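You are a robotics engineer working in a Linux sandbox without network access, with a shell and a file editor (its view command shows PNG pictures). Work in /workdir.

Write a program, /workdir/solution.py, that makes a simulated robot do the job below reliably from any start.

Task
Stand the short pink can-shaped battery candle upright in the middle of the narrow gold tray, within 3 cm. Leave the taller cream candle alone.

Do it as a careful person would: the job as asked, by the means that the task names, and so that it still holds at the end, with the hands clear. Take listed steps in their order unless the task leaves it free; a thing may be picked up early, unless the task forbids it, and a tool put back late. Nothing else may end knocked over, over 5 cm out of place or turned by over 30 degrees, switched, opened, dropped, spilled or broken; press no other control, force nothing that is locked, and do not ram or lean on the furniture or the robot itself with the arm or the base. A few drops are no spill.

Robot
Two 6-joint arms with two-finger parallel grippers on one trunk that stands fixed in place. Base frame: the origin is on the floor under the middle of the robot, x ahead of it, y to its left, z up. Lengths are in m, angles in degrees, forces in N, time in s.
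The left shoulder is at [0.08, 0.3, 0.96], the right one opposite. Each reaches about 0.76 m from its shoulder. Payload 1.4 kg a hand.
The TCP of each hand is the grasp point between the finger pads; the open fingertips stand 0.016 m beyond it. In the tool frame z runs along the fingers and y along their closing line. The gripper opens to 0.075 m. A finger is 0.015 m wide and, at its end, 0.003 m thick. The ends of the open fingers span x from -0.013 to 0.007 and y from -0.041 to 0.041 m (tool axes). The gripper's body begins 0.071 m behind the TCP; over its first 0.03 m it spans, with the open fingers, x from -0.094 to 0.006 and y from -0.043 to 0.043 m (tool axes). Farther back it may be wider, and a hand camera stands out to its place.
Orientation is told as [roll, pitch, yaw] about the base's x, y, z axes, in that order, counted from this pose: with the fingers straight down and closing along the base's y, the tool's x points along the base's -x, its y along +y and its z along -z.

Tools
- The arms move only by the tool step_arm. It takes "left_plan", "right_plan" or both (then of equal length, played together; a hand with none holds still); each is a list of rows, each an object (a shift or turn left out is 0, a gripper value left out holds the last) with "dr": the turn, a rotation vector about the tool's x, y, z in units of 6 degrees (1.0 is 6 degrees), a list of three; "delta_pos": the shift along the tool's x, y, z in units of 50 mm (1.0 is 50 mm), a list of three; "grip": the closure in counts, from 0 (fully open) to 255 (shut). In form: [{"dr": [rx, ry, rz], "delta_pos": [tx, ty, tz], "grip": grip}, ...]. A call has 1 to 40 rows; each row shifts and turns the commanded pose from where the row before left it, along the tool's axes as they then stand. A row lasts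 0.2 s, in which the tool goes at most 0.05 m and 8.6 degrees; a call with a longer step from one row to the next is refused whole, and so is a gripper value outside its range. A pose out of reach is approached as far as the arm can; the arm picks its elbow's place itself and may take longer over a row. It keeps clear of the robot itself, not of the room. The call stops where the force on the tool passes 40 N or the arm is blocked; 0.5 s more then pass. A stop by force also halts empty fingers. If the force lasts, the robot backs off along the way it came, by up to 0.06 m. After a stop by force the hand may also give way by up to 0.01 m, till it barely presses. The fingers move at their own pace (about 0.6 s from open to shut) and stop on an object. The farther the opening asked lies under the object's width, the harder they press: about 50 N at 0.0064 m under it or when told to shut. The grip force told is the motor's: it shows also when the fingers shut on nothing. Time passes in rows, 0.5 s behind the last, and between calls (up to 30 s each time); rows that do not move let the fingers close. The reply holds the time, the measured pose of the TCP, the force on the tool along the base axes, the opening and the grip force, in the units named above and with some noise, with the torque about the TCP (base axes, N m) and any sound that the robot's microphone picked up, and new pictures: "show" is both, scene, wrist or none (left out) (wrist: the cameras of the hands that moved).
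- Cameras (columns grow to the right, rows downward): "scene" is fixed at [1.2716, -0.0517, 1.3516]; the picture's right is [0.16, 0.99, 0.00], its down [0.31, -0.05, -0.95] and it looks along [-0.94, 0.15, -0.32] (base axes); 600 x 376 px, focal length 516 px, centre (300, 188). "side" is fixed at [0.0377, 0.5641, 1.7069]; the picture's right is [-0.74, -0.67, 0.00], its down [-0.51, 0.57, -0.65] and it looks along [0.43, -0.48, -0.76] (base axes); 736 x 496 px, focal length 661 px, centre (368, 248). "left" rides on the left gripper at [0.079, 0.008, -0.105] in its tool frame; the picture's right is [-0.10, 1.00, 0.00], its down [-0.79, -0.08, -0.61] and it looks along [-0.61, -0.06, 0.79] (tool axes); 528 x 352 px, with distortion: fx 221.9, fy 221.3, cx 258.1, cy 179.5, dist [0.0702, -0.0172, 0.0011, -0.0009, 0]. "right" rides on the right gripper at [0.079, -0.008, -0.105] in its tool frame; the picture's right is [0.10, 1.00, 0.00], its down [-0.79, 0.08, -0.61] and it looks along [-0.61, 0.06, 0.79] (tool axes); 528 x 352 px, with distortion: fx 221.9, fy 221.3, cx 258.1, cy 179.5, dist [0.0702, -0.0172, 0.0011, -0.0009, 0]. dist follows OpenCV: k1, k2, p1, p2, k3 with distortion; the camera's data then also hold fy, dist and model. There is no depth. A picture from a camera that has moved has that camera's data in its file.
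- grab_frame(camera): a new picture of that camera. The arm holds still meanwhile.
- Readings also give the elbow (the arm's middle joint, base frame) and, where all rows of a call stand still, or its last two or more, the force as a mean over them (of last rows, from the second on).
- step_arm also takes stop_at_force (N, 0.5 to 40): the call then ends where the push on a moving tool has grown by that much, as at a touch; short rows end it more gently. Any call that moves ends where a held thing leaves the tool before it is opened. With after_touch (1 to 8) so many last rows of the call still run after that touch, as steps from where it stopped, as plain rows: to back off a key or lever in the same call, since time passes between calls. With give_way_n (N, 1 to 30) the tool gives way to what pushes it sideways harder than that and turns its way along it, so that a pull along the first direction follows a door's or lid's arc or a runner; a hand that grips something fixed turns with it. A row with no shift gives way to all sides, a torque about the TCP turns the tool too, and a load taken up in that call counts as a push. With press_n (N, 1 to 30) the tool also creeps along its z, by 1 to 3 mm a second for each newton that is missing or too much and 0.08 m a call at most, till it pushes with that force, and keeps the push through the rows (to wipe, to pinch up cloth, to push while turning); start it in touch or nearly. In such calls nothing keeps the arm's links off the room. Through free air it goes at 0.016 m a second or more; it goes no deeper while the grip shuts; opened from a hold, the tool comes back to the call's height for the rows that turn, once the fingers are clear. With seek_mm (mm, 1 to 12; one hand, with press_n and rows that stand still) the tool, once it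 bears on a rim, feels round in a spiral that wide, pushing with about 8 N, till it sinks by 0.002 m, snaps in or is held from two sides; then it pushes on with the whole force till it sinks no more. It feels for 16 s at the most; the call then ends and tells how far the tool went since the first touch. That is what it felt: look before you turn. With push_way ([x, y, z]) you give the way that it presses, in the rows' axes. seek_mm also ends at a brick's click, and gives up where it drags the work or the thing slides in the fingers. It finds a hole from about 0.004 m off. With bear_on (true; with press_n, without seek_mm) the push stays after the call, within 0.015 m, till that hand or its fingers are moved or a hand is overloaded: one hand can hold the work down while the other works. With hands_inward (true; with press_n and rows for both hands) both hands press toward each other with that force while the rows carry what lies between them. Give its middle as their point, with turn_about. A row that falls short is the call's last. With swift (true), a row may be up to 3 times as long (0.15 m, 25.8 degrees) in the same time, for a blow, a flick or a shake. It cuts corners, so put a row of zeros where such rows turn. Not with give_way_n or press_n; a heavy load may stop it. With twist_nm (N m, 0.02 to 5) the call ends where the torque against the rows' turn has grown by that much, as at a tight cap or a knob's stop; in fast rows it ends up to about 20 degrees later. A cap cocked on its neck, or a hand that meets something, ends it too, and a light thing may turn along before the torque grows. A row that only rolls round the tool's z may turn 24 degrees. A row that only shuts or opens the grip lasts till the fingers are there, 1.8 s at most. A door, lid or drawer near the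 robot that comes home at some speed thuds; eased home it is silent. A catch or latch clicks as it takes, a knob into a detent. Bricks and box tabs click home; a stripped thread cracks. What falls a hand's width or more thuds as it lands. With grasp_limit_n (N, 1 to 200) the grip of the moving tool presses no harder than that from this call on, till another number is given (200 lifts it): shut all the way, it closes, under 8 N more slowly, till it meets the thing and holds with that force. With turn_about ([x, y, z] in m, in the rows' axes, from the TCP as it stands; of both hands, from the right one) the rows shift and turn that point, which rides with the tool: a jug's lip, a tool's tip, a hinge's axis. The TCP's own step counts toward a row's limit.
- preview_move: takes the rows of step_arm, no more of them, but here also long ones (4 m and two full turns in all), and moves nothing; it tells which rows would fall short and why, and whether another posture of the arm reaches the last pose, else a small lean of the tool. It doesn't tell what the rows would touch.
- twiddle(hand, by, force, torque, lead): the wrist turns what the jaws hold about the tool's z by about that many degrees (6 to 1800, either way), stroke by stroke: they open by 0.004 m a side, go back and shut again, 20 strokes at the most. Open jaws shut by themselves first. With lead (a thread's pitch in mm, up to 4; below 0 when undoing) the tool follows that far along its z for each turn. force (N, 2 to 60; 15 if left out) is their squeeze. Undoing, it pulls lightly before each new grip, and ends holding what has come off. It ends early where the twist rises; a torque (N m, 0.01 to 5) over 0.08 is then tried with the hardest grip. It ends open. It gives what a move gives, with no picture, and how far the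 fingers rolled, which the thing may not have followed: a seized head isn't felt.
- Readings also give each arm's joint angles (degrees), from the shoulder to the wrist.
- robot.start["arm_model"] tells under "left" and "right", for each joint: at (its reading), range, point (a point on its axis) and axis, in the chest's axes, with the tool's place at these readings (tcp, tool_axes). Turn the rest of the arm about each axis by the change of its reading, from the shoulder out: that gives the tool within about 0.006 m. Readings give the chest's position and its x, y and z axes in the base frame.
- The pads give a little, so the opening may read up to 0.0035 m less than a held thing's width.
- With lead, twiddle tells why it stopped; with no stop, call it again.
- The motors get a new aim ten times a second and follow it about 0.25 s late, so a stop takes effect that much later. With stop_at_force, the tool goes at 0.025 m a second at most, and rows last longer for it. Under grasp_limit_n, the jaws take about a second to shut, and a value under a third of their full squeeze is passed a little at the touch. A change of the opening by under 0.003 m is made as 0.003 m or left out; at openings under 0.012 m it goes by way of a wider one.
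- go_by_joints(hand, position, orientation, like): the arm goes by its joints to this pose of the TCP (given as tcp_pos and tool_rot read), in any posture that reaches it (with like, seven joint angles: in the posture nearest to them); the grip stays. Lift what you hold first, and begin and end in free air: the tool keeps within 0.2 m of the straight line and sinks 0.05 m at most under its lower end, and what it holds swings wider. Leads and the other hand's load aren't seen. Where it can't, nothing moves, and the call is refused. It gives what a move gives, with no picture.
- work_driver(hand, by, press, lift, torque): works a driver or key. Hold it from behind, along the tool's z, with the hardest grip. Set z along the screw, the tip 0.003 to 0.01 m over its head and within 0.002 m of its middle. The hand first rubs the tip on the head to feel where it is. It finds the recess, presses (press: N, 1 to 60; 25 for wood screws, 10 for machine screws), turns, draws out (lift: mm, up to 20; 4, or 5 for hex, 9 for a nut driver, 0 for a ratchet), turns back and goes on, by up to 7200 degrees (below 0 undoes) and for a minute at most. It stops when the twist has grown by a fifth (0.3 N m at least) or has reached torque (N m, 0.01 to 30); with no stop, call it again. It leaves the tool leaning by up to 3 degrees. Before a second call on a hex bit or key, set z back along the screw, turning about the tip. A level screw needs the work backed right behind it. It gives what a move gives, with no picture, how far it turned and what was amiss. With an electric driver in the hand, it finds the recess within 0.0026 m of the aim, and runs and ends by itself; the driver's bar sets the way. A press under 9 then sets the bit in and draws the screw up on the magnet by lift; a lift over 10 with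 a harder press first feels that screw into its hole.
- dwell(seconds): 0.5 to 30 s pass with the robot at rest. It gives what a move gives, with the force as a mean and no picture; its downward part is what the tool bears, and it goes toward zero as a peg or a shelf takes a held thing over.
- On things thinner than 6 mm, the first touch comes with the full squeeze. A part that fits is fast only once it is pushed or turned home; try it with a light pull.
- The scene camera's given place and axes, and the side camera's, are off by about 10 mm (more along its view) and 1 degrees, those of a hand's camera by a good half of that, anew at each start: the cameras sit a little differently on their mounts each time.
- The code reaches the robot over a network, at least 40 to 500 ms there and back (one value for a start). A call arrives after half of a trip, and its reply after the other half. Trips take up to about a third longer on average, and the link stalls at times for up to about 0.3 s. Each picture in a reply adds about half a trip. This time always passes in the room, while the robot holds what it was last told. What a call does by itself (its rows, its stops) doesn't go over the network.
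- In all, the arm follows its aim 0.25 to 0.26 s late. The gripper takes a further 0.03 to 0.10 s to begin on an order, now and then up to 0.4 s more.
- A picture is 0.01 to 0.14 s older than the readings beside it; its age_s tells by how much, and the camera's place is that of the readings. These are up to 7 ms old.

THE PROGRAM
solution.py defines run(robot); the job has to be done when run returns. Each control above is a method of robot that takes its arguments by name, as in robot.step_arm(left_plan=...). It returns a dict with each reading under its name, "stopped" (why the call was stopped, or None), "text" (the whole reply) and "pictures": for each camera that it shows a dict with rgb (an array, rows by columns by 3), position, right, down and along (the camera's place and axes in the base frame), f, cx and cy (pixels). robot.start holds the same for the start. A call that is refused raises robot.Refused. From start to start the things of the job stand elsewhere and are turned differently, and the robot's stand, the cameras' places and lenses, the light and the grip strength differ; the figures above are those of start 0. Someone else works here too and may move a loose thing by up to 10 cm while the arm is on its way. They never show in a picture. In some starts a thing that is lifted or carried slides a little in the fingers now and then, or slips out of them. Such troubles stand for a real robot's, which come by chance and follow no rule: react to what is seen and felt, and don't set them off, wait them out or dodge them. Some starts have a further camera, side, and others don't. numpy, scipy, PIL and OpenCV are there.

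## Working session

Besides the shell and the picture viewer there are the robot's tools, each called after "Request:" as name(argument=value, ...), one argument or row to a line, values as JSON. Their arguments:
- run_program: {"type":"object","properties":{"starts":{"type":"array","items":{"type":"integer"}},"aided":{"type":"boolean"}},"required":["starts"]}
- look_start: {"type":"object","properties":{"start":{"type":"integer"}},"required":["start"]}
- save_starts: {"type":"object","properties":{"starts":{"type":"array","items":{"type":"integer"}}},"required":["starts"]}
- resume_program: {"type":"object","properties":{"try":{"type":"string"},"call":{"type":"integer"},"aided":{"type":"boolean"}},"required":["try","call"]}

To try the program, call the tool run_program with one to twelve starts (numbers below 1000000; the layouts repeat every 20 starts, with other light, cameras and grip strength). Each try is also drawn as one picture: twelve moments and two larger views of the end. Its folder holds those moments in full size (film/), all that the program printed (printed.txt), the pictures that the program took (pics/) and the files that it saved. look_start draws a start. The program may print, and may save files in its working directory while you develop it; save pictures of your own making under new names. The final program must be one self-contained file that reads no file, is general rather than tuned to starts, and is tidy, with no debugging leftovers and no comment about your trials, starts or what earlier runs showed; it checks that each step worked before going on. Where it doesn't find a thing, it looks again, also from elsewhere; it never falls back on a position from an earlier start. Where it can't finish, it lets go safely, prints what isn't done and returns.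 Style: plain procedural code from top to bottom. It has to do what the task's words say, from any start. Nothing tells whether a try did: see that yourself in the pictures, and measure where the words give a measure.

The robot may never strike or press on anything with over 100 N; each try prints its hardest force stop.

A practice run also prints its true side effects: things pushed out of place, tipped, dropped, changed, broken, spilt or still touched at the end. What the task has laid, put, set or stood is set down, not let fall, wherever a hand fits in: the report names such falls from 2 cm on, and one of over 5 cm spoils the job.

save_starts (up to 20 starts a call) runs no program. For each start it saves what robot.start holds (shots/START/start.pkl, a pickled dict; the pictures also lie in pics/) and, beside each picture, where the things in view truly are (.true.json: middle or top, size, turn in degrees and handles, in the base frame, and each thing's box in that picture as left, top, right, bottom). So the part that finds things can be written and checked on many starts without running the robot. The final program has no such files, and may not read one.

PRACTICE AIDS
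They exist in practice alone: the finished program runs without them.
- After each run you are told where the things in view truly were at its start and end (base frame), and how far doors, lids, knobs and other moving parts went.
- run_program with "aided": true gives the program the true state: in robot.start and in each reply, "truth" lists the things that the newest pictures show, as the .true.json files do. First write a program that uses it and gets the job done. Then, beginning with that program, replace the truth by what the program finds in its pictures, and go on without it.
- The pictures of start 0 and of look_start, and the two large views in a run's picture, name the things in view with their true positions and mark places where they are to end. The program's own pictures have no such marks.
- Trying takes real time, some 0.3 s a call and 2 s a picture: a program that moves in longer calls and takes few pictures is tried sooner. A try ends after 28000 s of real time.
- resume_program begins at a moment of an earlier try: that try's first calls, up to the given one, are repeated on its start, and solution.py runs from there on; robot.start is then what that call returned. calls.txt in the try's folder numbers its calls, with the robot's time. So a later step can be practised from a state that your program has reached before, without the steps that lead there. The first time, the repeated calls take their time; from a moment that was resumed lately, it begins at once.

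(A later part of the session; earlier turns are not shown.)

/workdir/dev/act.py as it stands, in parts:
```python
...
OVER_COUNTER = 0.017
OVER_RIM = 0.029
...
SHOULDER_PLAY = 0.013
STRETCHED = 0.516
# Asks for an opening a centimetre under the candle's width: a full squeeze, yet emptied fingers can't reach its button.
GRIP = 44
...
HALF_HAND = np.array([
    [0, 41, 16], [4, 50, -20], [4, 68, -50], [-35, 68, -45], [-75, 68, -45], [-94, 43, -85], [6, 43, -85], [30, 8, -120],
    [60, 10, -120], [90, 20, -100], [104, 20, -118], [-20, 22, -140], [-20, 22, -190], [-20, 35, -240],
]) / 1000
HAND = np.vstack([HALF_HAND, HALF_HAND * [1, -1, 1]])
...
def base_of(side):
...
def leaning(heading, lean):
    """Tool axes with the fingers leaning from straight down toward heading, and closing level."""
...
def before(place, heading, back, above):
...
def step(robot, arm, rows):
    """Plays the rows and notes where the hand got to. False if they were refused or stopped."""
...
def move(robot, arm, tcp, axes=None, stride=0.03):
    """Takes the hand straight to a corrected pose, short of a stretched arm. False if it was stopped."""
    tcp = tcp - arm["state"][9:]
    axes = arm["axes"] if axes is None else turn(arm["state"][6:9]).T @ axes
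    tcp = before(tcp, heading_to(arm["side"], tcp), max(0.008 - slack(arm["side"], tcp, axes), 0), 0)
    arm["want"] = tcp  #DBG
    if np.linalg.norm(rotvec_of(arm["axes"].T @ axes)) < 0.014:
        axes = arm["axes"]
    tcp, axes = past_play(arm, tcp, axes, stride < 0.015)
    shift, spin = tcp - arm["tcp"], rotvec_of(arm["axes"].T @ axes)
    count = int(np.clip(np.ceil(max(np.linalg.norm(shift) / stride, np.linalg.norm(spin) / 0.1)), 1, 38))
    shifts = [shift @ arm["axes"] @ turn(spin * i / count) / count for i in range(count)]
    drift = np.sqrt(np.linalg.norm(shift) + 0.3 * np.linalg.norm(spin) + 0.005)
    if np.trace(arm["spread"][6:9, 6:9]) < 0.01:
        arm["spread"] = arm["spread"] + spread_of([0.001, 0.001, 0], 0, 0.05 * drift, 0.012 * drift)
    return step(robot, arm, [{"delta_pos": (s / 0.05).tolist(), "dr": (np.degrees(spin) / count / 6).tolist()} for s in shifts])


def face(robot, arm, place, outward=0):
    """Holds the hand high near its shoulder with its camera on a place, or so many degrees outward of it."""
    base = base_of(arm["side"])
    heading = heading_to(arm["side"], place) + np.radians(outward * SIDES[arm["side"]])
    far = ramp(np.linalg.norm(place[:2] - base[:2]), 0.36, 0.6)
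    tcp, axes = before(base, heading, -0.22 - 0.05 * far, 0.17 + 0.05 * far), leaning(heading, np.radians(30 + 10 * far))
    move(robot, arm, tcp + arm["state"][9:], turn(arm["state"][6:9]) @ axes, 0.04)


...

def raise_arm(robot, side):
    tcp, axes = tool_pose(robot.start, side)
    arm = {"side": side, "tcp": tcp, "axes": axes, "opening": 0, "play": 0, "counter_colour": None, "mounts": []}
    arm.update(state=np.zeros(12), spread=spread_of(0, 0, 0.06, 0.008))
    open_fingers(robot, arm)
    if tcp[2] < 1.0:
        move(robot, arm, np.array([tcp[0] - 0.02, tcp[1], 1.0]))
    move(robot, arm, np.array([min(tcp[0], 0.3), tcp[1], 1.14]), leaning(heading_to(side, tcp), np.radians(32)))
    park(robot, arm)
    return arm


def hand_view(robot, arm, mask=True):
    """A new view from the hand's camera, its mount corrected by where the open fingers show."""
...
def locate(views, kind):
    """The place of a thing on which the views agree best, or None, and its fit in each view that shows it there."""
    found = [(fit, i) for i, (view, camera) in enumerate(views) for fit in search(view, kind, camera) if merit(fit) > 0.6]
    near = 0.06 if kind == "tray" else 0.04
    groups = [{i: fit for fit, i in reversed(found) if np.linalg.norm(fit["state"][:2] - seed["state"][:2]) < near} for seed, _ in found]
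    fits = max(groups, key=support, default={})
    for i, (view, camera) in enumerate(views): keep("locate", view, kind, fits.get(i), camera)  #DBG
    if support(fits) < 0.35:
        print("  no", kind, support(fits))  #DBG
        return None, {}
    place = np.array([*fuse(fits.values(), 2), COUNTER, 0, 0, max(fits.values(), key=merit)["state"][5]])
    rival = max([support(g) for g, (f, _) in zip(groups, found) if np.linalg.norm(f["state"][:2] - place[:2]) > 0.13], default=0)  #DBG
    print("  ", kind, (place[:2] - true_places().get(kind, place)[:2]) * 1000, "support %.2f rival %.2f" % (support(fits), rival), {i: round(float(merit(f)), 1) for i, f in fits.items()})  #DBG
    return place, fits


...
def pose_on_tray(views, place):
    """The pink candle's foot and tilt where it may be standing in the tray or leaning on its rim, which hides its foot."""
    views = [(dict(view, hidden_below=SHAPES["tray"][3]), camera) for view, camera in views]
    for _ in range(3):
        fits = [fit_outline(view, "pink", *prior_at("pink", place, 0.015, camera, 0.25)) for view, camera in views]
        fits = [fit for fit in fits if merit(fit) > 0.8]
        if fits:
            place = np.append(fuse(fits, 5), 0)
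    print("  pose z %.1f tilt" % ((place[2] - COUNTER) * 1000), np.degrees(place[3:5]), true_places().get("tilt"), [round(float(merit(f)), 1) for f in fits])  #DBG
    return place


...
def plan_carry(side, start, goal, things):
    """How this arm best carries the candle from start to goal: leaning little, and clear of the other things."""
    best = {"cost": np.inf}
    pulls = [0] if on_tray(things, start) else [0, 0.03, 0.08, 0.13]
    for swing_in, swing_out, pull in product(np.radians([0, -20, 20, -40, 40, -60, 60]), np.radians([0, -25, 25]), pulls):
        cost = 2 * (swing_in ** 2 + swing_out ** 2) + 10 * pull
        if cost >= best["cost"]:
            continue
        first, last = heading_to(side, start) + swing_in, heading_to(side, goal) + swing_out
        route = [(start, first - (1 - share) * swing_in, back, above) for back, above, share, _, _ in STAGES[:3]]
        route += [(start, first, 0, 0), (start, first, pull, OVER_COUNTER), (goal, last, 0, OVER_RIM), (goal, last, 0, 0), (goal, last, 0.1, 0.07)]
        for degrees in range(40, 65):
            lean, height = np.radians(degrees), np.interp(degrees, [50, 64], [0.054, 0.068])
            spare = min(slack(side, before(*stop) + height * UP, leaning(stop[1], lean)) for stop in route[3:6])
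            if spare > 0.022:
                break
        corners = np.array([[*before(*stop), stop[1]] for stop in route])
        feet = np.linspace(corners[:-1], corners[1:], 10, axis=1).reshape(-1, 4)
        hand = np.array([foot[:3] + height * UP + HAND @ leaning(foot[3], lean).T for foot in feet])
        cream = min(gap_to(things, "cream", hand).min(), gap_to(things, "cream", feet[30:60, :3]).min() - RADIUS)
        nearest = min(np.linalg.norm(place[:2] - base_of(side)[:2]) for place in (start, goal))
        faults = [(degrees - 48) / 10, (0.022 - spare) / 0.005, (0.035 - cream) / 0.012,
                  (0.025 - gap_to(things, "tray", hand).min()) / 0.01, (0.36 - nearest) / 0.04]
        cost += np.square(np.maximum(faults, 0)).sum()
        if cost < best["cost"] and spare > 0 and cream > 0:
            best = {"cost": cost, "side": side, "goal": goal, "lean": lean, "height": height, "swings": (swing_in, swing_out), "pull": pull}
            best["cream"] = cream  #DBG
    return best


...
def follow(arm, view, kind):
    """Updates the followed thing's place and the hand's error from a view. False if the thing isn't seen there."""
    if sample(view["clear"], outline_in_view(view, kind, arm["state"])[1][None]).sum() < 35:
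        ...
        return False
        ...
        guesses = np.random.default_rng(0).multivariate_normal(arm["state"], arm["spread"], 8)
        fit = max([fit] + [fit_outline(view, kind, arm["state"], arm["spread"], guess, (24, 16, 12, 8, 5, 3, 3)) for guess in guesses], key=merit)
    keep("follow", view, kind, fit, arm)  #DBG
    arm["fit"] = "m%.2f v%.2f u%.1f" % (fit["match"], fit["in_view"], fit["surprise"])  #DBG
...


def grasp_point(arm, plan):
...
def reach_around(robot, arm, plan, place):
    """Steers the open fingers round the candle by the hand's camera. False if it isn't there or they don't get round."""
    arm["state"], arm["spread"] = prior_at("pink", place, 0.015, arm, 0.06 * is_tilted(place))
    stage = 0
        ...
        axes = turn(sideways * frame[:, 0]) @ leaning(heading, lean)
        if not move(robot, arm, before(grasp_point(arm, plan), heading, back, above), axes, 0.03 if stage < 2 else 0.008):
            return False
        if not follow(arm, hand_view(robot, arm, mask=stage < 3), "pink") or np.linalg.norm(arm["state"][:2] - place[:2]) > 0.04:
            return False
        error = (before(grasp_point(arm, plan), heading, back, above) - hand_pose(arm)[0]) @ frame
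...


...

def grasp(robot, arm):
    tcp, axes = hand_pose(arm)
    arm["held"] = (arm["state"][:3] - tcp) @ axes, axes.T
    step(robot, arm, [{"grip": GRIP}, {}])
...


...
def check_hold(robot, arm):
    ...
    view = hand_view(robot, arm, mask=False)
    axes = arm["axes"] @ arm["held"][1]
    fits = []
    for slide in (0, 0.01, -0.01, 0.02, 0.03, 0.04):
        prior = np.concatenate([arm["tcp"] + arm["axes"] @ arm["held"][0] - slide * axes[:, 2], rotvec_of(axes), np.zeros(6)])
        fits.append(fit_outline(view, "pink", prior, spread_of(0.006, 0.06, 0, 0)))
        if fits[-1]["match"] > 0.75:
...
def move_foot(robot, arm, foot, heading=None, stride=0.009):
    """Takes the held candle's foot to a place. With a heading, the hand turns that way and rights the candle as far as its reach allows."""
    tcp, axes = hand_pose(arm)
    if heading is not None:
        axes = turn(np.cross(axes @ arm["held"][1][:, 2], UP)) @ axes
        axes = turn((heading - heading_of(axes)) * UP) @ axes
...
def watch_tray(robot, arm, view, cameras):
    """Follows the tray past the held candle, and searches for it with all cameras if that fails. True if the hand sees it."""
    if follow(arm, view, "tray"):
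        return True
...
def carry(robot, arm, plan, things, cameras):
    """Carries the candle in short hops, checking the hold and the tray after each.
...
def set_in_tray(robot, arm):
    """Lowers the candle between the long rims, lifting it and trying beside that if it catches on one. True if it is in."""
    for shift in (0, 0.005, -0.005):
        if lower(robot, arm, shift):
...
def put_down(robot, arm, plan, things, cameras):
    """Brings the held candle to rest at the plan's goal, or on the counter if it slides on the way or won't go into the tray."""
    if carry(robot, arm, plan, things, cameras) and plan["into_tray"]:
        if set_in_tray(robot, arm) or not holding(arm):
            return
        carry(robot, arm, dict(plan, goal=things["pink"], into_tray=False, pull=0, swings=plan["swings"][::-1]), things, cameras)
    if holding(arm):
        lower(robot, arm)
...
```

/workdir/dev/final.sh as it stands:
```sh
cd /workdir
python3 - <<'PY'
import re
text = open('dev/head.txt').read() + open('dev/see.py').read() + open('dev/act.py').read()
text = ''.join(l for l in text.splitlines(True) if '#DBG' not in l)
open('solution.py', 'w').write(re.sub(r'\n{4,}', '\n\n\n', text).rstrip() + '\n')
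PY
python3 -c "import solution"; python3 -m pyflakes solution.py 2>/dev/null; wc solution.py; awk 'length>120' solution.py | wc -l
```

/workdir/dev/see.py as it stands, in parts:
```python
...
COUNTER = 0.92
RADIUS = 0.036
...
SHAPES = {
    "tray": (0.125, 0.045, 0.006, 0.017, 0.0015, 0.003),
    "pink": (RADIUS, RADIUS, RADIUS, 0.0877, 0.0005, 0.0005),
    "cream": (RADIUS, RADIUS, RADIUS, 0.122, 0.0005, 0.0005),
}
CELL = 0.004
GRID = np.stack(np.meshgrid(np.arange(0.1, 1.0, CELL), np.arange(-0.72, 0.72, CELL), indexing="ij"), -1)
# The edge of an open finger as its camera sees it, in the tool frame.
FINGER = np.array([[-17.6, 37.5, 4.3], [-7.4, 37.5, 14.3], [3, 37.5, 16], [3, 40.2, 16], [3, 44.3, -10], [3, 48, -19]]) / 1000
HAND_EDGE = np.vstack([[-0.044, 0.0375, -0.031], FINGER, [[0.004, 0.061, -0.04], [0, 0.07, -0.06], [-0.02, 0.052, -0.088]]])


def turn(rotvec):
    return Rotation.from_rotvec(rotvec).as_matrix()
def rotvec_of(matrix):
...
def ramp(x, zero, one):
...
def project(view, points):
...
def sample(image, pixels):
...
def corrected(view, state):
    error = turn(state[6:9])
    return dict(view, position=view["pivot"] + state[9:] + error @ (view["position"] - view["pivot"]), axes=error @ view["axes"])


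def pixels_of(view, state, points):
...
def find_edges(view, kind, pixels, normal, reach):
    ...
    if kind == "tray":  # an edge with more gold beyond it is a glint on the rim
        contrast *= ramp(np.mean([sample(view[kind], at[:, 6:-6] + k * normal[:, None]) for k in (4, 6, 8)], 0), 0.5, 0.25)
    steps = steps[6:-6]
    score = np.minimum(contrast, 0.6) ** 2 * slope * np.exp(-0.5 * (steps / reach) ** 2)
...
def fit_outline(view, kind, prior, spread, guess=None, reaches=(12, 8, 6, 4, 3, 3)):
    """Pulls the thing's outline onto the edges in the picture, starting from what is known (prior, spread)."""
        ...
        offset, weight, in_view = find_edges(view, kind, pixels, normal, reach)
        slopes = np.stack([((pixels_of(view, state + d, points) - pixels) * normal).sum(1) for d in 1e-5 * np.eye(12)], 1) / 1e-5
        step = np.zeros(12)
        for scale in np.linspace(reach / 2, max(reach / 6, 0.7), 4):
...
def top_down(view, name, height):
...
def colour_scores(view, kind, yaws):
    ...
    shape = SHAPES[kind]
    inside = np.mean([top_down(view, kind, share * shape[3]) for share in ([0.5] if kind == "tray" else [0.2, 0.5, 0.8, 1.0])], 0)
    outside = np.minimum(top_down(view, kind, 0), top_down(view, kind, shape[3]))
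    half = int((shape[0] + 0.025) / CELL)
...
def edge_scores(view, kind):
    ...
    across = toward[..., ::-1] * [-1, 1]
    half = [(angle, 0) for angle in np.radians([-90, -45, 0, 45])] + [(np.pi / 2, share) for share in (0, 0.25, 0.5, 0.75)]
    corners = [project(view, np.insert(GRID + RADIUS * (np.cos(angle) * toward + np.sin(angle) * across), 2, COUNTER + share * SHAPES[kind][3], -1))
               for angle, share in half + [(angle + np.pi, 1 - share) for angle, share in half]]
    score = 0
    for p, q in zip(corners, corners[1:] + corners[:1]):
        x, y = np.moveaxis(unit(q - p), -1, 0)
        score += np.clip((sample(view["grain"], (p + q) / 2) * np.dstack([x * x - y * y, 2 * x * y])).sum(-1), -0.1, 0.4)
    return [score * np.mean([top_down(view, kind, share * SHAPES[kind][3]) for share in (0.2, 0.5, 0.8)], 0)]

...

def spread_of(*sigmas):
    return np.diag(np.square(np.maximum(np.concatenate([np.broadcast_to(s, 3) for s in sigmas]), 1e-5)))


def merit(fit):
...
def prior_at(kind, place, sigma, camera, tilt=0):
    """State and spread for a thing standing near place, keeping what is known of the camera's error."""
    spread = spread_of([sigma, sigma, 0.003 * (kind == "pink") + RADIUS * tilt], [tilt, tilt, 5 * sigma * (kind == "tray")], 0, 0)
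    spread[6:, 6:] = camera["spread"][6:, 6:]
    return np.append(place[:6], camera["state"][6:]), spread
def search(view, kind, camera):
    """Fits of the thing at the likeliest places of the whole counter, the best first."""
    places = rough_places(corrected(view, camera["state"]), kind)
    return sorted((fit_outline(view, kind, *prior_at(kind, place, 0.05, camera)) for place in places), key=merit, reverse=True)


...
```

```bash
cd /workdir && cp dev/act.py dev/act_v4.py && cp dev/see.py dev/see_v4.py && cp solution.py dev/sol_before_tidy.py && python3 - <<'EOF'
def edit(path, pairs):
    s=open(path).read()
    for a,b in pairs:
        assert s.count(a)==1,(s.count(a),a)
        s=s.replace(a,b)
    open(path,'w').write(s)
edit('dev/see.py',[
('''FINGER = np.array([[-17.6, 37.5, 4.3], [-7.4, 37.5, 14.3], [3, 37.5, 16], [3, 40.2, 16], [3, 44.3, -10], [3, 48, -19]]) / 1000
HAND_EDGE = np.vstack([[-0.044, 0.0375, -0.031], FINGER, [[0.004, 0.061, -0.04], [0, 0.07, -0.06], [-0.02, 0.052, -0.088]]])
''','''FINGER = np.array([
    [-17.6, 37.5, 4.3], [-7.4, 37.5, 14.3], [3, 37.5, 16], [3, 40.2, 16], [3, 44.3, -10], [3, 48, -19],
]) / 1000
HAND_EDGE = np.vstack([[-44, 37.5, -31], 1000 * FINGER, [4, 61, -40], [0, 70, -60], [-20, 52, -88]]) / 1000
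'''),
('# The edge of an open finger as its camera sees it, in the tool frame.','# The edges of an open finger and of that half of the hand as its camera sees them, in the tool frame.'),
('CELL = 0.004\n','# The places on the counter that are searched.\nCELL = 0.004\n'),
('''    return dict(view, position=view["pivot"] + state[9:] + error @ (view["position"] - view["pivot"]), axes=error @ view["axes"])
''','''    position = view["pivot"] + state[9:] + error @ (view["position"] - view["pivot"])
    return dict(view, position=position, axes=error @ view["axes"])
'''),
('''        contrast *= ramp(np.mean([sample(view[kind], at[:, 6:-6] + k * normal[:, None]) for k in (4, 6, 8)], 0), 0.5, 0.25)
''','''        beyond = np.mean([sample(view[kind], at[:, 6:-6] + k * normal[:, None]) for k in (4, 6, 8)], 0)
        contrast *= ramp(beyond, 0.5, 0.25)
'''),
('''        slopes = np.stack([((pixels_of(view, state + d, points) - pixels) * normal).sum(1) for d in 1e-5 * np.eye(12)], 1) / 1e-5
''','''        nudged = np.array([pixels_of(view, state + nudge, points) for nudge in 1e-5 * np.eye(12)])
        slopes = ((nudged - pixels) * normal).sum(2).T / 1e-5
'''),
('''    inside = np.mean([top_down(view, kind, share * shape[3]) for share in ([0.5] if kind == "tray" else [0.2, 0.5, 0.8, 1.0])], 0)
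''','''    shares = [0.5] if kind == "tray" else [0.2, 0.5, 0.8, 1.0]
    inside = np.mean([top_down(view, kind, share * shape[3]) for share in shares], 0)
'''),
('''    half = [(angle, 0) for angle in np.radians([-90, -45, 0, 45])] + [(np.pi / 2, share) for share in (0, 0.25, 0.5, 0.75)]
    corners = [project(view, np.insert(GRID + RADIUS * (np.cos(angle) * toward + np.sin(angle) * across), 2, COUNTER + share * SHAPES[kind][3], -1))
               for angle, share in half + [(angle + np.pi, 1 - share) for angle, share in half]]
''','''    half = [(angle, 0) for angle in np.radians([-90, -45, 0, 45])]
    half += [(np.pi / 2, share) for share in (0, 0.25, 0.5, 0.75)]
    corners = []
    for angle, share in half + [(angle + np.pi, 1 - share) for angle, share in half]:
        wall = GRID + RADIUS * (np.cos(angle) * toward + np.sin(angle) * across)
        corners.append(project(view, np.insert(wall, 2, COUNTER + share * SHAPES[kind][3], -1)))
'''),
('''        score += np.clip((sample(view["grain"], (p + q) / 2) * np.dstack([x * x - y * y, 2 * x * y])).sum(-1), -0.1, 0.4)
''','''        alignment = (sample(view["grain"], (p + q) / 2) * np.dstack([x * x - y * y, 2 * x * y])).sum(-1)
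        score += np.clip(alignment, -0.1, 0.4)
'''),
('''    spread = spread_of([sigma, sigma, 0.003 * (kind == "pink") + RADIUS * tilt], [tilt, tilt, 5 * sigma * (kind == "tray")], 0, 0)
''','''    rise, yaw = 0.003 * (kind == "pink") + RADIUS * tilt, 5 * sigma * (kind == "tray")
    spread = spread_of([sigma, sigma, rise], [tilt, tilt, yaw], 0, 0)
'''),
('''    return sorted((fit_outline(view, kind, *prior_at(kind, place, 0.05, camera)) for place in places), key=merit, reverse=True)
''','''    fits = [fit_outline(view, kind, *prior_at(kind, place, 0.05, camera)) for place in places]
    return sorted(fits, key=merit, reverse=True)
'''),
('''def spread_of(*sigmas):
''','''def spread_of(*sigmas):
    """The covariance of a state, from the standard deviations of its four parts."""
'''),
])
edit('dev/act.py',[
('''    [0, 41, 16], [4, 50, -20], [4, 68, -50], [-35, 68, -45], [-75, 68, -45], [-94, 43, -85], [6, 43, -85], [30, 8, -120],
    [60, 10, -120], [90, 20, -100], [104, 20, -118], [-20, 22, -140], [-20, 22, -190], [-20, 35, -240],
''','''    [0, 41, 16], [4, 50, -20], [4, 68, -50], [-35, 68, -45], [-75, 68, -45], [-94, 43, -85], [6, 43, -85],
    [30, 8, -120], [60, 10, -120], [90, 20, -100], [104, 20, -118], [-20, 22, -140], [-20, 22, -190], [-20, 35, -240],
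'''),
('''    return step(robot, arm, [{"delta_pos": (s / 0.05).tolist(), "dr": (np.degrees(spin) / count / 6).tolist()} for s in shifts])
''','''    rows = [{"delta_pos": (part / 0.05).tolist(), "dr": (np.degrees(spin) / count / 6).tolist()} for part in shifts]
    return step(robot, arm, rows)
'''),
('''    drift = np.sqrt(''','''    # The error of the readings changes with the posture, so what is known of it fades.
    drift = np.sqrt('''),
('''    tcp, axes = before(base, heading, -0.22 - 0.05 * far, 0.17 + 0.05 * far), leaning(heading, np.radians(30 + 10 * far))
''','''    tcp = before(base, heading, -0.22 - 0.05 * far, 0.17 + 0.05 * far)
    axes = leaning(heading, np.radians(30 + 10 * far))
'''),
('''    found = [(fit, i) for i, (view, camera) in enumerate(views) for fit in search(view, kind, camera) if merit(fit) > 0.6]
''','''    found = [(fit, i) for i, (view, camera) in enumerate(views) for fit in search(view, kind, camera)
             if merit(fit) > 0.6]
'''),
('''    groups = [{i: fit for fit, i in reversed(found) if np.linalg.norm(fit["state"][:2] - seed["state"][:2]) < near} for seed, _ in found]
''','''    groups = [{i: fit for fit, i in reversed(found) if np.linalg.norm(fit["state"][:2] - seed["state"][:2]) < near}
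              for seed, _ in found]
'''),
('''    """The pink candle's foot and tilt where it may be standing in the tray or leaning on its rim, which hides its foot."""
''','''    """The pink candle's foot and tilt where it may stand in the tray or lean on its rim, which hides its foot."""
'''),
('''    for swing_in, swing_out, pull in product(np.radians([0, -20, 20, -40, 40, -60, 60]), np.radians([0, -25, 25]), pulls):
''','''    swings_in, swings_out = np.radians([0, -20, 20, -40, 40, -60, 60]), np.radians([0, -25, 25])
    for swing_in, swing_out, pull in product(swings_in, swings_out, pulls):
'''),
('''        route += [(start, first, 0, 0), (start, first, pull, OVER_COUNTER), (goal, last, 0, OVER_RIM), (goal, last, 0, 0), (goal, last, 0.1, 0.07)]
''','''        route += [(start, first, 0, 0), (start, first, pull, OVER_COUNTER)]
        route += [(goal, last, 0, OVER_RIM), (goal, last, 0, 0), (goal, last, 0.1, 0.07)]
'''),
('''            best = {"cost": cost, "side": side, "goal": goal, "lean": lean, "height": height, "swings": (swing_in, swing_out), "pull": pull}
''','''            best = {"cost": cost, "side": side, "goal": goal, "lean": lean, "height": height,
                    "swings": (swing_in, swing_out), "pull": pull}
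'''),
('''        fit = max([fit] + [fit_outline(view, kind, arm["state"], arm["spread"], guess, (24, 16, 12, 8, 5, 3, 3)) for guess in guesses], key=merit)
''','''        wide = (24, 16, 12, 8, 5, 3, 3)
        others = [fit_outline(view, kind, arm["state"], arm["spread"], guess, wide) for guess in guesses]
        fit = max([fit] + others, key=merit)
'''),
('''    """Steers the open fingers round the candle by the hand's camera. False if it isn't there or they don't get round."""
''','''    """Steers the open fingers round the candle by the hand's camera. False if it is gone or they don't get round."""
'''),
('''        if not move(robot, arm, before(grasp_point(arm, plan), heading, back, above), axes, 0.03 if stage < 2 else 0.008):
            return False
        if not follow(arm, hand_view(robot, arm, mask=stage < 3), "pink") or np.linalg.norm(arm["state"][:2] - place[:2]) > 0.04:
''','''        tcp = before(grasp_point(arm, plan), heading, back, above)
        if not move(robot, arm, tcp, axes, 0.03 if stage < 2 else 0.008):
            return False
        seen = follow(arm, hand_view(robot, arm, mask=stage < 3), "pink")
        if not seen or np.linalg.norm(arm["state"][:2] - place[:2]) > 0.04:
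'''),
('''        prior = np.concatenate([arm["tcp"] + arm["axes"] @ arm["held"][0] - slide * axes[:, 2], rotvec_of(axes), np.zeros(6)])
''','''        prior = np.concatenate([foot - slide * axes[:, 2], rotvec_of(axes), np.zeros(6)])
'''),
('''    axes = arm["axes"] @ arm["held"][1]
    fits = []
''','''    foot, axes = arm["tcp"] + arm["axes"] @ arm["held"][0], arm["axes"] @ arm["held"][1]
    fits = []
'''),
('''    """Takes the held candle's foot to a place. With a heading, the hand turns that way and rights the candle as far as its reach allows."""
''','''    """Takes the held candle's foot to a place.

    With a heading, the hand turns that way and rights the candle as far as its reach allows."""
'''),
('''    """Follows the tray past the held candle, and searches for it with all cameras if that fails. True if the hand sees it."""
''','''    """Follows the tray past the held candle, or else searches for it with all cameras. True if the hand sees it."""
'''),
('''    """Lowers the candle between the long rims, lifting it and trying beside that if it catches on one. True if it is in."""
''','''    """Lowers the candle between the long rims, and again a little aside if it catches on one. True if it is in."""
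'''),
('''    """Brings the held candle to rest at the plan's goal, or on the counter if it slides on the way or won't go into the tray."""
''','''    """Brings the held candle to rest at the plan's goal, or on the counter if it slides or won't go into the tray."""
'''),
('''        carry(robot, arm, dict(plan, goal=things["pink"], into_tray=False, pull=0, swings=plan["swings"][::-1]), things, cameras)
''','''        way_back = dict(plan, goal=things["pink"], into_tray=False, pull=0, swings=plan["swings"][::-1])
        carry(robot, arm, way_back, things, cameras)
'''),
('''STRETCHED = 0.516
''','''# From shoulder to wrist with the elbow straight.
STRETCHED = 0.516
'''),
('''def grasp(robot, arm):
''','''def grasp(robot, arm):
    """Shuts the fingers and notes the candle's foot and axes in the tool frame. True if they hold it."""
'''),
('''def raise_arm(robot, side):
''','''def raise_arm(robot, side):
    """Lifts an arm clear of the counter and parks it. Gives the record of all that is known about that arm."""
'''),
])
# constants of the motion part go to the top of the final file
s=open('dev/final.sh').read()
s=s.replace("text = open('dev/head.txt').read() + open('dev/see.py').read() + open('dev/act.py').read()",
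"""see, act = open('dev/see.py').read(), open('dev/act.py').read()
i, j = see.index('\\n\\ndef turn('), act.index('\\n\\ndef base_of(')
text = open('dev/head.txt').read() + see[:i] + act[:j].lstrip('\\n') + see[i:] + act[j:]""")
open('dev/final.sh','w').write(s)
EOF
sh dev/final.sh; sed -n 1,68p solution.py; grep -n "print\|DBG\|truth\|true_\|open(" solution.py
```

```text
  890  5707 43076 solution.py
0
"""Stands the short pink candle in the middle of the gold tray.

Each round finds the tray and both candles by fitting their outlines to the pictures, steers the fingers round the
pink one by the hand's camera, carries it low, sets it down and withdraws. The next round checks where it stands.
"""
from itertools import product

import cv2
import numpy as np
from scipy.ndimage import uniform_filter1d
from scipy.spatial.transform import Rotation

UP = np.array([0.0, 0.0, 1.0])
COUNTER = 0.92
RADIUS = 0.036
# Upright prisms: half length, half width, corner radius, height, inset of the visible edge at foot and top.
SHAPES = {
    "tray": (0.125, 0.045, 0.006, 0.017, 0.0015, 0.003),
    "pink": (RADIUS, RADIUS, RADIUS, 0.0877, 0.0005, 0.0005),
    "cream": (RADIUS, RADIUS, RADIUS, 0.122, 0.0005, 0.0005),
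}
# The places on the counter that are searched.
CELL = 0.004
GRID = np.stack(np.meshgrid(np.arange(0.1, 1.0, CELL), np.arange(-0.72, 0.72, CELL), indexing="ij"), -1)
# The edges of an open finger and of that half of the hand as its camera sees them, in the tool frame.
FINGER = np.array([
    [-17.6, 37.5, 4.3], [-7.4, 37.5, 14.3], [3, 37.5, 16], [3, 40.2, 16], [3, 44.3, -10], [3, 48, -19],
]) / 1000
HAND_EDGE = np.vstack([[-44, 37.5, -31], 1000 * FINGER, [4, 61, -40], [0, 70, -60], [-20, 52, -88]]) / 1000
SIDES = {"left": 1, "right": -1}
# Heights of the carried candle's foot: low enough that it stays in the fingers if it slides down to what is under it.
OVER_COUNTER = 0.017
OVER_RIM = 0.029
# How far the soft joints sag under the candle, and how far friction lets the shoulder trail its command (rad).
SAG = 0.013
SHOULDER_PLAY = 0.013
# From shoulder to wrist with the elbow straight.
STRETCHED = 0.516
# Asks for an opening a centimetre under the candle's width: a full squeeze, yet emptied fingers can't reach its button.
GRIP = 44
TRAY_FLOOR = 0.004
FLAME = 0.025
AHEAD = np.array([0.62, 0.0, COUNTER])
# Outermost points of one half of the hand, its camera and its wrist, in the tool frame.
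HALF_HAND = np.array([
    [0, 41, 16], [4, 50, -20], [4, 68, -50], [-35, 68, -45], [-75, 68, -45], [-94, 43, -85], [6, 43, -85],
    [30, 8, -120], [60, 10, -120], [90, 20, -100], [104, 20, -118], [-20, 22, -140], [-20, 22, -190], [-20, 35, -240],
]) / 1000
HAND = np.vstack([HALF_HAND, HALF_HAND * [1, -1, 1]])
# Stages of the way in: how far the TCP is before and over the grasp, its share of the planned swing to the side,
# its greatest lean, and the errors allowed there.
STAGES = [
    (0.14, 0.14, 0.4, 46, [0.06, 0.05, 0.05]),
    (0.11, 0.06, 0.8, 56, [0.02, 0.02, 0.02]),
    (0.06, 0.003, 1, 66, [0.01, 0.004, 0.008]),
    (0.036, 0, 1, 66, [0.005, 0.0015, 0.005]),
    (0.024, 0, 1, 66, [0.005, 0.0012, 0.004]),
    (0, 0, 1, 66, [0.005, 0.003, 0.005]),
]


def turn(rotvec):
    return Rotation.from_rotvec(rotvec).as_matrix()


def rotvec_of(matrix):
    return Rotation.from_matrix(matrix).as_rotvec()

420:def is_open(arm):
426:        if step(robot, arm, [{"grip": 0}, {}]) and is_open(arm):
486:    if is_open(arm) and len(arm["mounts"]) < 5:
877:            print("Not done: the standing pink candle or the gold tray can't be found.")
880:            print("Done: the pink candle stands in the middle of the gold tray.")
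884:            print("Not done: the pink candle can't be brought to the middle of the gold tray.")
```

Request:
run_program(
  starts=[5000,5001,5002,5003,5004,5005,5006,5007,5008,5009],
)

```text
start 5000: the program ran to its end; ended at 190 s after 121 calls; force stops 0; side effects: none; picture: runs/022_start5000/film.png
truly, at the start (base frame, m): battery candle middle [0.547, 0.086, 0.976], turned -49.0 degrees; candle tray top [0.514, 0.351, 0.924], turned -103.0 degrees; gold candle tray middle [0.514, 0.351, 0.929], turned -103.0 degrees; pink candle button middle [0.536, 0.076, 1.01], slid to -0.0 (shut 0.0, open 0.002); battery candle middle [0.58, -0.092, 0.993], turned -90.0 degrees; cream candle button middle [0.565, -0.092, 1.045], slid to -0.0 (shut 0.0, open 0.002)
truly, at the end (base frame, m): battery candle middle [0.517, 0.351, 0.98], turned 26.0 degrees; candle tray top [0.514, 0.351, 0.924], turned -103.0 degrees; pink candle button middle [0.523, 0.338, 1.014], slid to -0.0 (shut 0.0, open 0.002); gold candle tray middle [0.514, 0.351, 0.929], turned -103.0 degrees
truly, parts that move: pink candle button slides from 0 (shut) to 2 (open) mm: -0 at the start, -0 to -0 on the way, -0 at the end; cream candle button slides from 0 (shut) to 2 (open) mm: -0 at the start, -0 to -0 on the way, -0 at the end; purple gift box lid turns from 0 (shut) to 115 (open) degrees: 0.1 at the start, 0.1 to 0.1 on the way, 0.1 at the end
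Done: the pink candle stands in the middle of the gold tray.

start 5001: the program ran to its end; ended at 130 s after 93 calls; force stops 0; side effects: none; picture: runs/022_start5001/film.png
truly, at the start (base frame, m): battery candle middle [0.593, -0.087, 0.976], turned -118.0 degrees; candle tray top [0.525, 0.096, 0.924], turned 166.0 degrees; gold candle tray middle [0.525, 0.096, 0.929], turned 166.0 degrees; battery candle middle [0.63, -0.232, 0.993], turned -90.0 degrees; cream candle button middle [0.615, -0.232, 1.045], slid to -0.0 (shut 0.0, open 0.002); pink candle button middle [0.58, -0.08, 1.01], slid to -0.0 (shut 0.0, open 0.002)
truly, at the end (base frame, m): battery candle middle [0.532, 0.098, 0.98], turned -97.0 degrees; candle tray top [0.525, 0.096, 0.924], turned 166.0 degrees; cream candle button middle [0.615, -0.232, 1.045], slid to -0.0 (shut 0.0, open 0.002); pink candle button middle [0.517, 0.1, 1.014], slid to -0.0 (shut 0.0, open 0.002); battery candle middle [0.63, -0.232, 0.993], turned -90.0 degrees
truly, parts that move: cream candle button slides from 0 (shut) to 2 (open) mm: -0 at the start, -0 to -0 on the way, -0 at the end; pink candle button slides from 0 (shut) to 2 (open) mm: -0 at the start, -0 to -0 on the way, -0 at the end; purple gift box lid turns from 0 (shut) to 115 (open) degrees: 0.1 at the start, 0.1 to 0.1 on the way, 0.1 at the end
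Done: the pink candle stands in the middle of the gold tray.

start 5002: the program ran to its end; ended at 110 s after 77 calls; force stops 0; side effects: none; picture: runs/022_start5002/film.png
truly, at the start (base frame, m): battery candle middle [0.59, -0.124, 0.976], turned 134.0 degrees; candle tray top [0.581, 0.115, 0.924], turned -69.0 degrees; gold candle tray middle [0.581, 0.115, 0.929], turned -69.0 degrees; battery candle middle [0.63, -0.369, 0.993], turned -90.0 degrees; cream candle button middle [0.615, -0.369, 1.045], slid to -0.0 (shut 0.0, open 0.002); pink candle button middle [0.601, -0.114, 1.01], slid to -0.0 (shut 0.0, open 0.002)
truly, at the end (base frame, m): battery candle middle [0.584, 0.119, 0.98], turned 155.0 degrees; candle tray top [0.581, 0.115, 0.924], turned -69.0 degrees; cream candle button middle [0.615, -0.369, 1.045], slid to -0.0 (shut 0.0, open 0.002); battery candle middle [0.63, -0.369, 0.993], turned -90.0 degrees
truly, parts that move: cream candle button slides from 0 (shut) to 2 (open) mm: -0 at the start, -0 to -0 on the way, -0 at the end; pink candle button slides from 0 (shut) to 2 (open) mm: -0 at the start, -0 to -0 on the way, -0 at the end; purple gift box lid turns from 0 (shut) to 115 (open) degrees: 0.1 at the start, 0.1 to 0.1 on the way, 0.1 at the end; spray bottle trigger turns from 0 (shut) to 20 (open) degrees: -0 at the start, -0 to -0 on the way, -0 at the end
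Done: the pink candle stands in the middle of the gold tray.

start 5003: the program ran to its end; ended at 185 s after 132 calls; force stops 0; side effects: none; picture: runs/022_start5003/film.png
truly, at the start (base frame, m): battery candle middle [0.501, -0.182, 0.976], turned -58.0 degrees; candle tray top [0.578, 0.239, 0.924], turned -92.0 degrees; pink candle button middle [0.488, -0.19, 1.01], slid to -0.0 (shut 0.0, open 0.002); gold candle tray middle [0.578, 0.239, 0.929], turned -92.0 degrees; battery candle middle [0.666, -0.3, 0.993], turned -90.0 degrees; cream candle button middle [0.651, -0.3, 1.045], slid to -0.0 (shut 0.0, open 0.002)
truly, at the end (base frame, m): battery candle middle [0.579, 0.241, 0.98], turned -15.0 degrees; candle tray top [0.578, 0.239, 0.924], turned -92.0 degrees; pink candle button middle [0.575, 0.227, 1.014], slid to -0.0 (shut 0.0, open 0.002); cream candle button middle [0.651, -0.3, 1.045], slid to -0.0 (shut 0.0, open 0.002); battery candle middle [0.666, -0.3, 0.993], turned -90.0 degrees; gold candle tray middle [0.578, 0.239, 0.929], turned -92.0 degrees
truly, parts that move: pink candle button slides from 0 (shut) to 2 (open) mm: -0 at the start, -0 to -0 on the way, -0 at the end; cream candle button slides from 0 (shut) to 2 (open) mm: -0 at the start, -0 to -0 on the way, -0 at the end; purple gift box lid turns from 0 (shut) to 115 (open) degrees: 0.1 at the start, 0.1 to 0.1 on the way, 0.1 at the end
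Done: the pink candle stands in the middle of the gold tray.

start 5004: the program ran to its end; ended at 126 s after 91 calls; force stops 0; side effects: none; picture: runs/022_start5004/film.png
truly, at the start (base frame, m): battery candle middle [0.603, -0.078, 0.976], turned 114.0 degrees; candle tray top [0.676, 0.103, 0.924], turned 35.0 degrees; pink candle button middle [0.617, -0.072, 1.01], slid to -0.0 (shut 0.0, open 0.002); gold candle tray middle [0.676, 0.103, 0.929], turned 35.0 degrees; battery candle middle [0.73, -0.349, 0.993], turned -90.0 degrees; cream candle button middle [0.715, -0.349, 1.045], slid to -0.0 (shut 0.0, open 0.002)
truly, at the end (base frame, m): battery candle middle [0.678, 0.102, 0.98], turned 132.0 degrees; candle tray top [0.676, 0.103, 0.924], turned 35.0 degrees
truly, parts that move: pink candle button slides from 0 (shut) to 2 (open) mm: -0 at the start, -0 to -0 on the way, -0 at the end; cream candle button slides from 0 (shut) to 2 (open) mm: -0 at the start, -0 to -0 on the way, -0 at the end; purple gift box lid turns from 0 (shut) to 115 (open) degrees: 0.1 at the start, 0.1 to 0.1 on the way, 0.1 at the end
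Done: the pink candle stands in the middle of the gold tray.

start 5005: the program ran to its end; ended at 114 s after 83 calls; force stops 0; side effects: none; picture: runs/022_start5005/film.png
truly, at the start (base frame, m): battery candle middle [0.467, -0.017, 0.976], turned -92.0 degrees; candle tray top [0.582, 0.265, 0.924], turned -98.0 degrees; gold candle tray middle [0.582, 0.265, 0.929], turned -98.0 degrees; pink candle button middle [0.452, -0.017, 1.01], slid to -0.0 (shut 0.0, open 0.002); battery candle middle [0.58, -0.097, 0.993], turned -90.0 degrees; cream candle button middle [0.565, -0.097, 1.045], slid to -0.0 (shut 0.0, open 0.002); sponge middle [0.72, -0.2, 0.936]
truly, at the end (base frame, m): battery candle middle [0.585, 0.267, 0.98], turned -59.0 degrees; candle tray top [0.582, 0.265, 0.924], turned -98.0 degrees; pink candle button middle [0.572, 0.259, 1.014], slid to -0.0 (shut 0.0, open 0.002); gold candle tray middle [0.582, 0.265, 0.929], turned -98.0 degrees
truly, parts that move: pink candle button slides from 0 (shut) to 2 (open) mm: -0 at the start, -0 to -0 on the way, -0 at the end; cream candle button slides from 0 (shut) to 2 (open) mm: -0 at the start, -0 to -0 on the way, -0 at the end; purple gift box lid turns from 0 (shut) to 115 (open) degrees: 0.1 at the start, 0.1 to 0.1 on the way, 0.1 at the end
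Done: the pink candle stands in the middle of the gold tray.

start 5006: the program ran to its end; ended at 161 s after 99 calls; force stops 0; side effects: none; picture: runs/022_start5006/film.png
truly, at the start (base frame, m): battery candle middle [0.551, -0.119, 0.976], turned 172.0 degrees; candle tray top [0.542, 0.08, 0.924], turned 53.0 degrees; battery candle middle [0.574, -0.25, 0.993], turned -90.0 degrees; cream candle button middle [0.559, -0.25, 1.045], slid to -0.0 (shut 0.0, open 0.002); gold candle tray middle [0.542, 0.08, 0.929], turned 53.0 degrees; pink candle button middle [0.553, -0.104, 1.01], slid to -0.0 (shut 0.0, open 0.002)
truly, at the end (base frame, m): battery candle middle [0.543, 0.081, 0.98], turned -170.0 degrees; candle tray top [0.542, 0.08, 0.924], turned 53.0 degrees; cream candle button middle [0.559, -0.25, 1.045], slid to -0.0 (shut 0.0, open 0.002); battery candle middle [0.574, -0.25, 0.993], turned -90.0 degrees
truly, parts that move: cream candle button slides from 0 (shut) to 2 (open) mm: -0 at the start, -0 to -0 on the way, -0 at the end; pink candle button slides from 0 (shut) to 2 (open) mm: -0 at the start, -0 to -0 on the way, -0 at the end; purple gift box lid turns from 0 (shut) to 115 (open) degrees: 0.1 at the start, 0.1 to 0.1 on the way, 0.1 at the end
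Done: the pink candle stands in the middle of the gold tray.

start 5007: the program ran to its end; ended at 114 s after 87 calls; force stops 0; side effects: none; picture: runs/022_start5007/film.png
truly, at the start (base frame, m): battery candle middle [0.514, 0.036, 0.976], turned -68.0 degrees; candle tray top [0.396, 0.228, 0.924], turned 114.0 degrees; gold candle tray middle [0.396, 0.228, 0.929], turned 114.0 degrees; pink candle button middle [0.5, 0.03, 1.01], slid to -0.0 (shut 0.0, open 0.002); orange-handled panda mug middle [0.717, 0.245, 0.96], turned -90.0 degrees; cream candle button middle [0.515, -0.077, 1.045], slid to -0.0 (shut 0.0, open 0.002); battery candle middle [0.53, -0.077, 0.993], turned -90.0 degrees; sponge middle [0.67, -0.4, 0.936]
truly, at the end (base frame, m): battery candle middle [0.398, 0.232, 0.98], turned -29.0 degrees; candle tray top [0.396, 0.228, 0.924], turned 114.0 degrees; pink candle button middle [0.391, 0.219, 1.014], slid to -0.0 (shut 0.0, open 0.002); gold candle tray middle [0.396, 0.228, 0.929], turned 114.0 degrees; cream candle button middle [0.515, -0.077, 1.045], slid to -0.0 (shut 0.0, open 0.002)
truly, parts that move: pink candle button slides from 0 (shut) to 2 (open) mm: -0 at the start, -0 to -0 on the way, -0 at the end; cream candle button slides from 0 (shut) to 2 (open) mm: -0 at the start, -0 to -0 on the way, -0 at the end; purple gift box lid turns from 0 (shut) to 115 (open) degrees: 0.1 at the start, 0.1 to 0.1 on the way, 0.1 at the end
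Done: the pink candle stands in the middle of the gold tray.

start 5008: the program ran to its end; ended at 91 s after 73 calls; force stops 0; side effects: none; picture: runs/022_start5008/film.png
truly, at the start (base frame, m): battery candle middle [0.506, -0.031, 0.976], turned -40.0 degrees; candle tray top [0.506, 0.165, 0.924], turned 113.0 degrees; gold candle tray middle [0.506, 0.165, 0.929], turned 113.0 degrees; pink candle button middle [0.496, -0.043, 1.01], slid to -0.0 (shut 0.0, open 0.002); orange-handled panda mug middle [0.717, 0.295, 0.96], turned -90.0 degrees; purple gift box lid middle [0.699, 0.12, 1.036], turned to 0.1 degrees (shut 0.0, open 115.0); gift box middle [0.705, 0.12, 0.977], turned -90.0 degrees; cream candle button middle [0.59, -0.2, 1.045], slid to -0.0 (shut 0.0, open 0.002)
truly, at the end (base frame, m): battery candle middle [0.507, 0.166, 0.98], turned -19.0 degrees; candle tray top [0.506, 0.165, 0.924], turned 113.0 degrees; pink candle button middle [0.502, 0.152, 1.014], slid to -0.0 (shut 0.0, open 0.002); cream candle button middle [0.59, -0.2, 1.045], slid to -0.0 (shut 0.0, open 0.002); gold candle tray middle [0.506, 0.165, 0.929], turned 113.0 degrees; battery candle middle [0.605, -0.2, 0.993], turned -90.0 degrees
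truly, parts that move: pink candle button slides from 0 (shut) to 2 (open) mm: -0 at the start, -0 to -0 on the way, -0 at the end; purple gift box lid turns from 0 (shut) to 115 (open) degrees: 0.1 at the start, 0.1 to 0.1 on the way, 0.1 at the end; cream candle button slides from 0 (shut) to 2 (open) mm: -0 at the start, -0 to -0 on the way, -0 at the end
Done: the pink candle stands in the middle of the gold tray.

start 5009: the program ran to its end; ended at 195 s after 138 calls; force stops 0; side effects: none; picture: runs/022_start5009/film.png
truly, at the start (base frame, m): battery candle middle [0.575, -0.077, 0.976], turned 17.0 degrees; candle tray top [0.519, 0.175, 0.924], turned 131.0 degrees; gold candle tray middle [0.519, 0.175, 0.929], turned 131.0 degrees; pink candle button middle [0.579, -0.091, 1.01], slid to -0.0 (shut 0.0, open 0.002); battery candle middle [0.697, -0.2, 0.993], turned -90.0 degrees; cream candle button middle [0.682, -0.2, 1.045], slid to -0.0 (shut 0.0, open 0.002)
truly, at the end (base frame, m): battery candle middle [0.52, 0.176, 0.98], turned 44.0 degrees; candle tray top [0.519, 0.175, 0.924], turned 131.0 degrees; pink candle button middle [0.531, 0.166, 1.014], slid to -0.0 (shut 0.0, open 0.002); gold candle tray middle [0.519, 0.175, 0.929], turned 131.0 degrees
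truly, parts that move: pink candle button slides from 0 (shut) to 2 (open) mm: -0 at the start, -0 to -0 on the way, -0 at the end; cream candle button slides from 0 (shut) to 2 (open) mm: -0 at the start, -0 to -0 on the way, -0 at the end; purple gift box lid turns from 0 (shut) to 115 (open) degrees: 0.1 at the start, 0.1 to 0.1 on the way, 0.1 at the end
Done: the pink candle stands in the middle of the gold tray.
```

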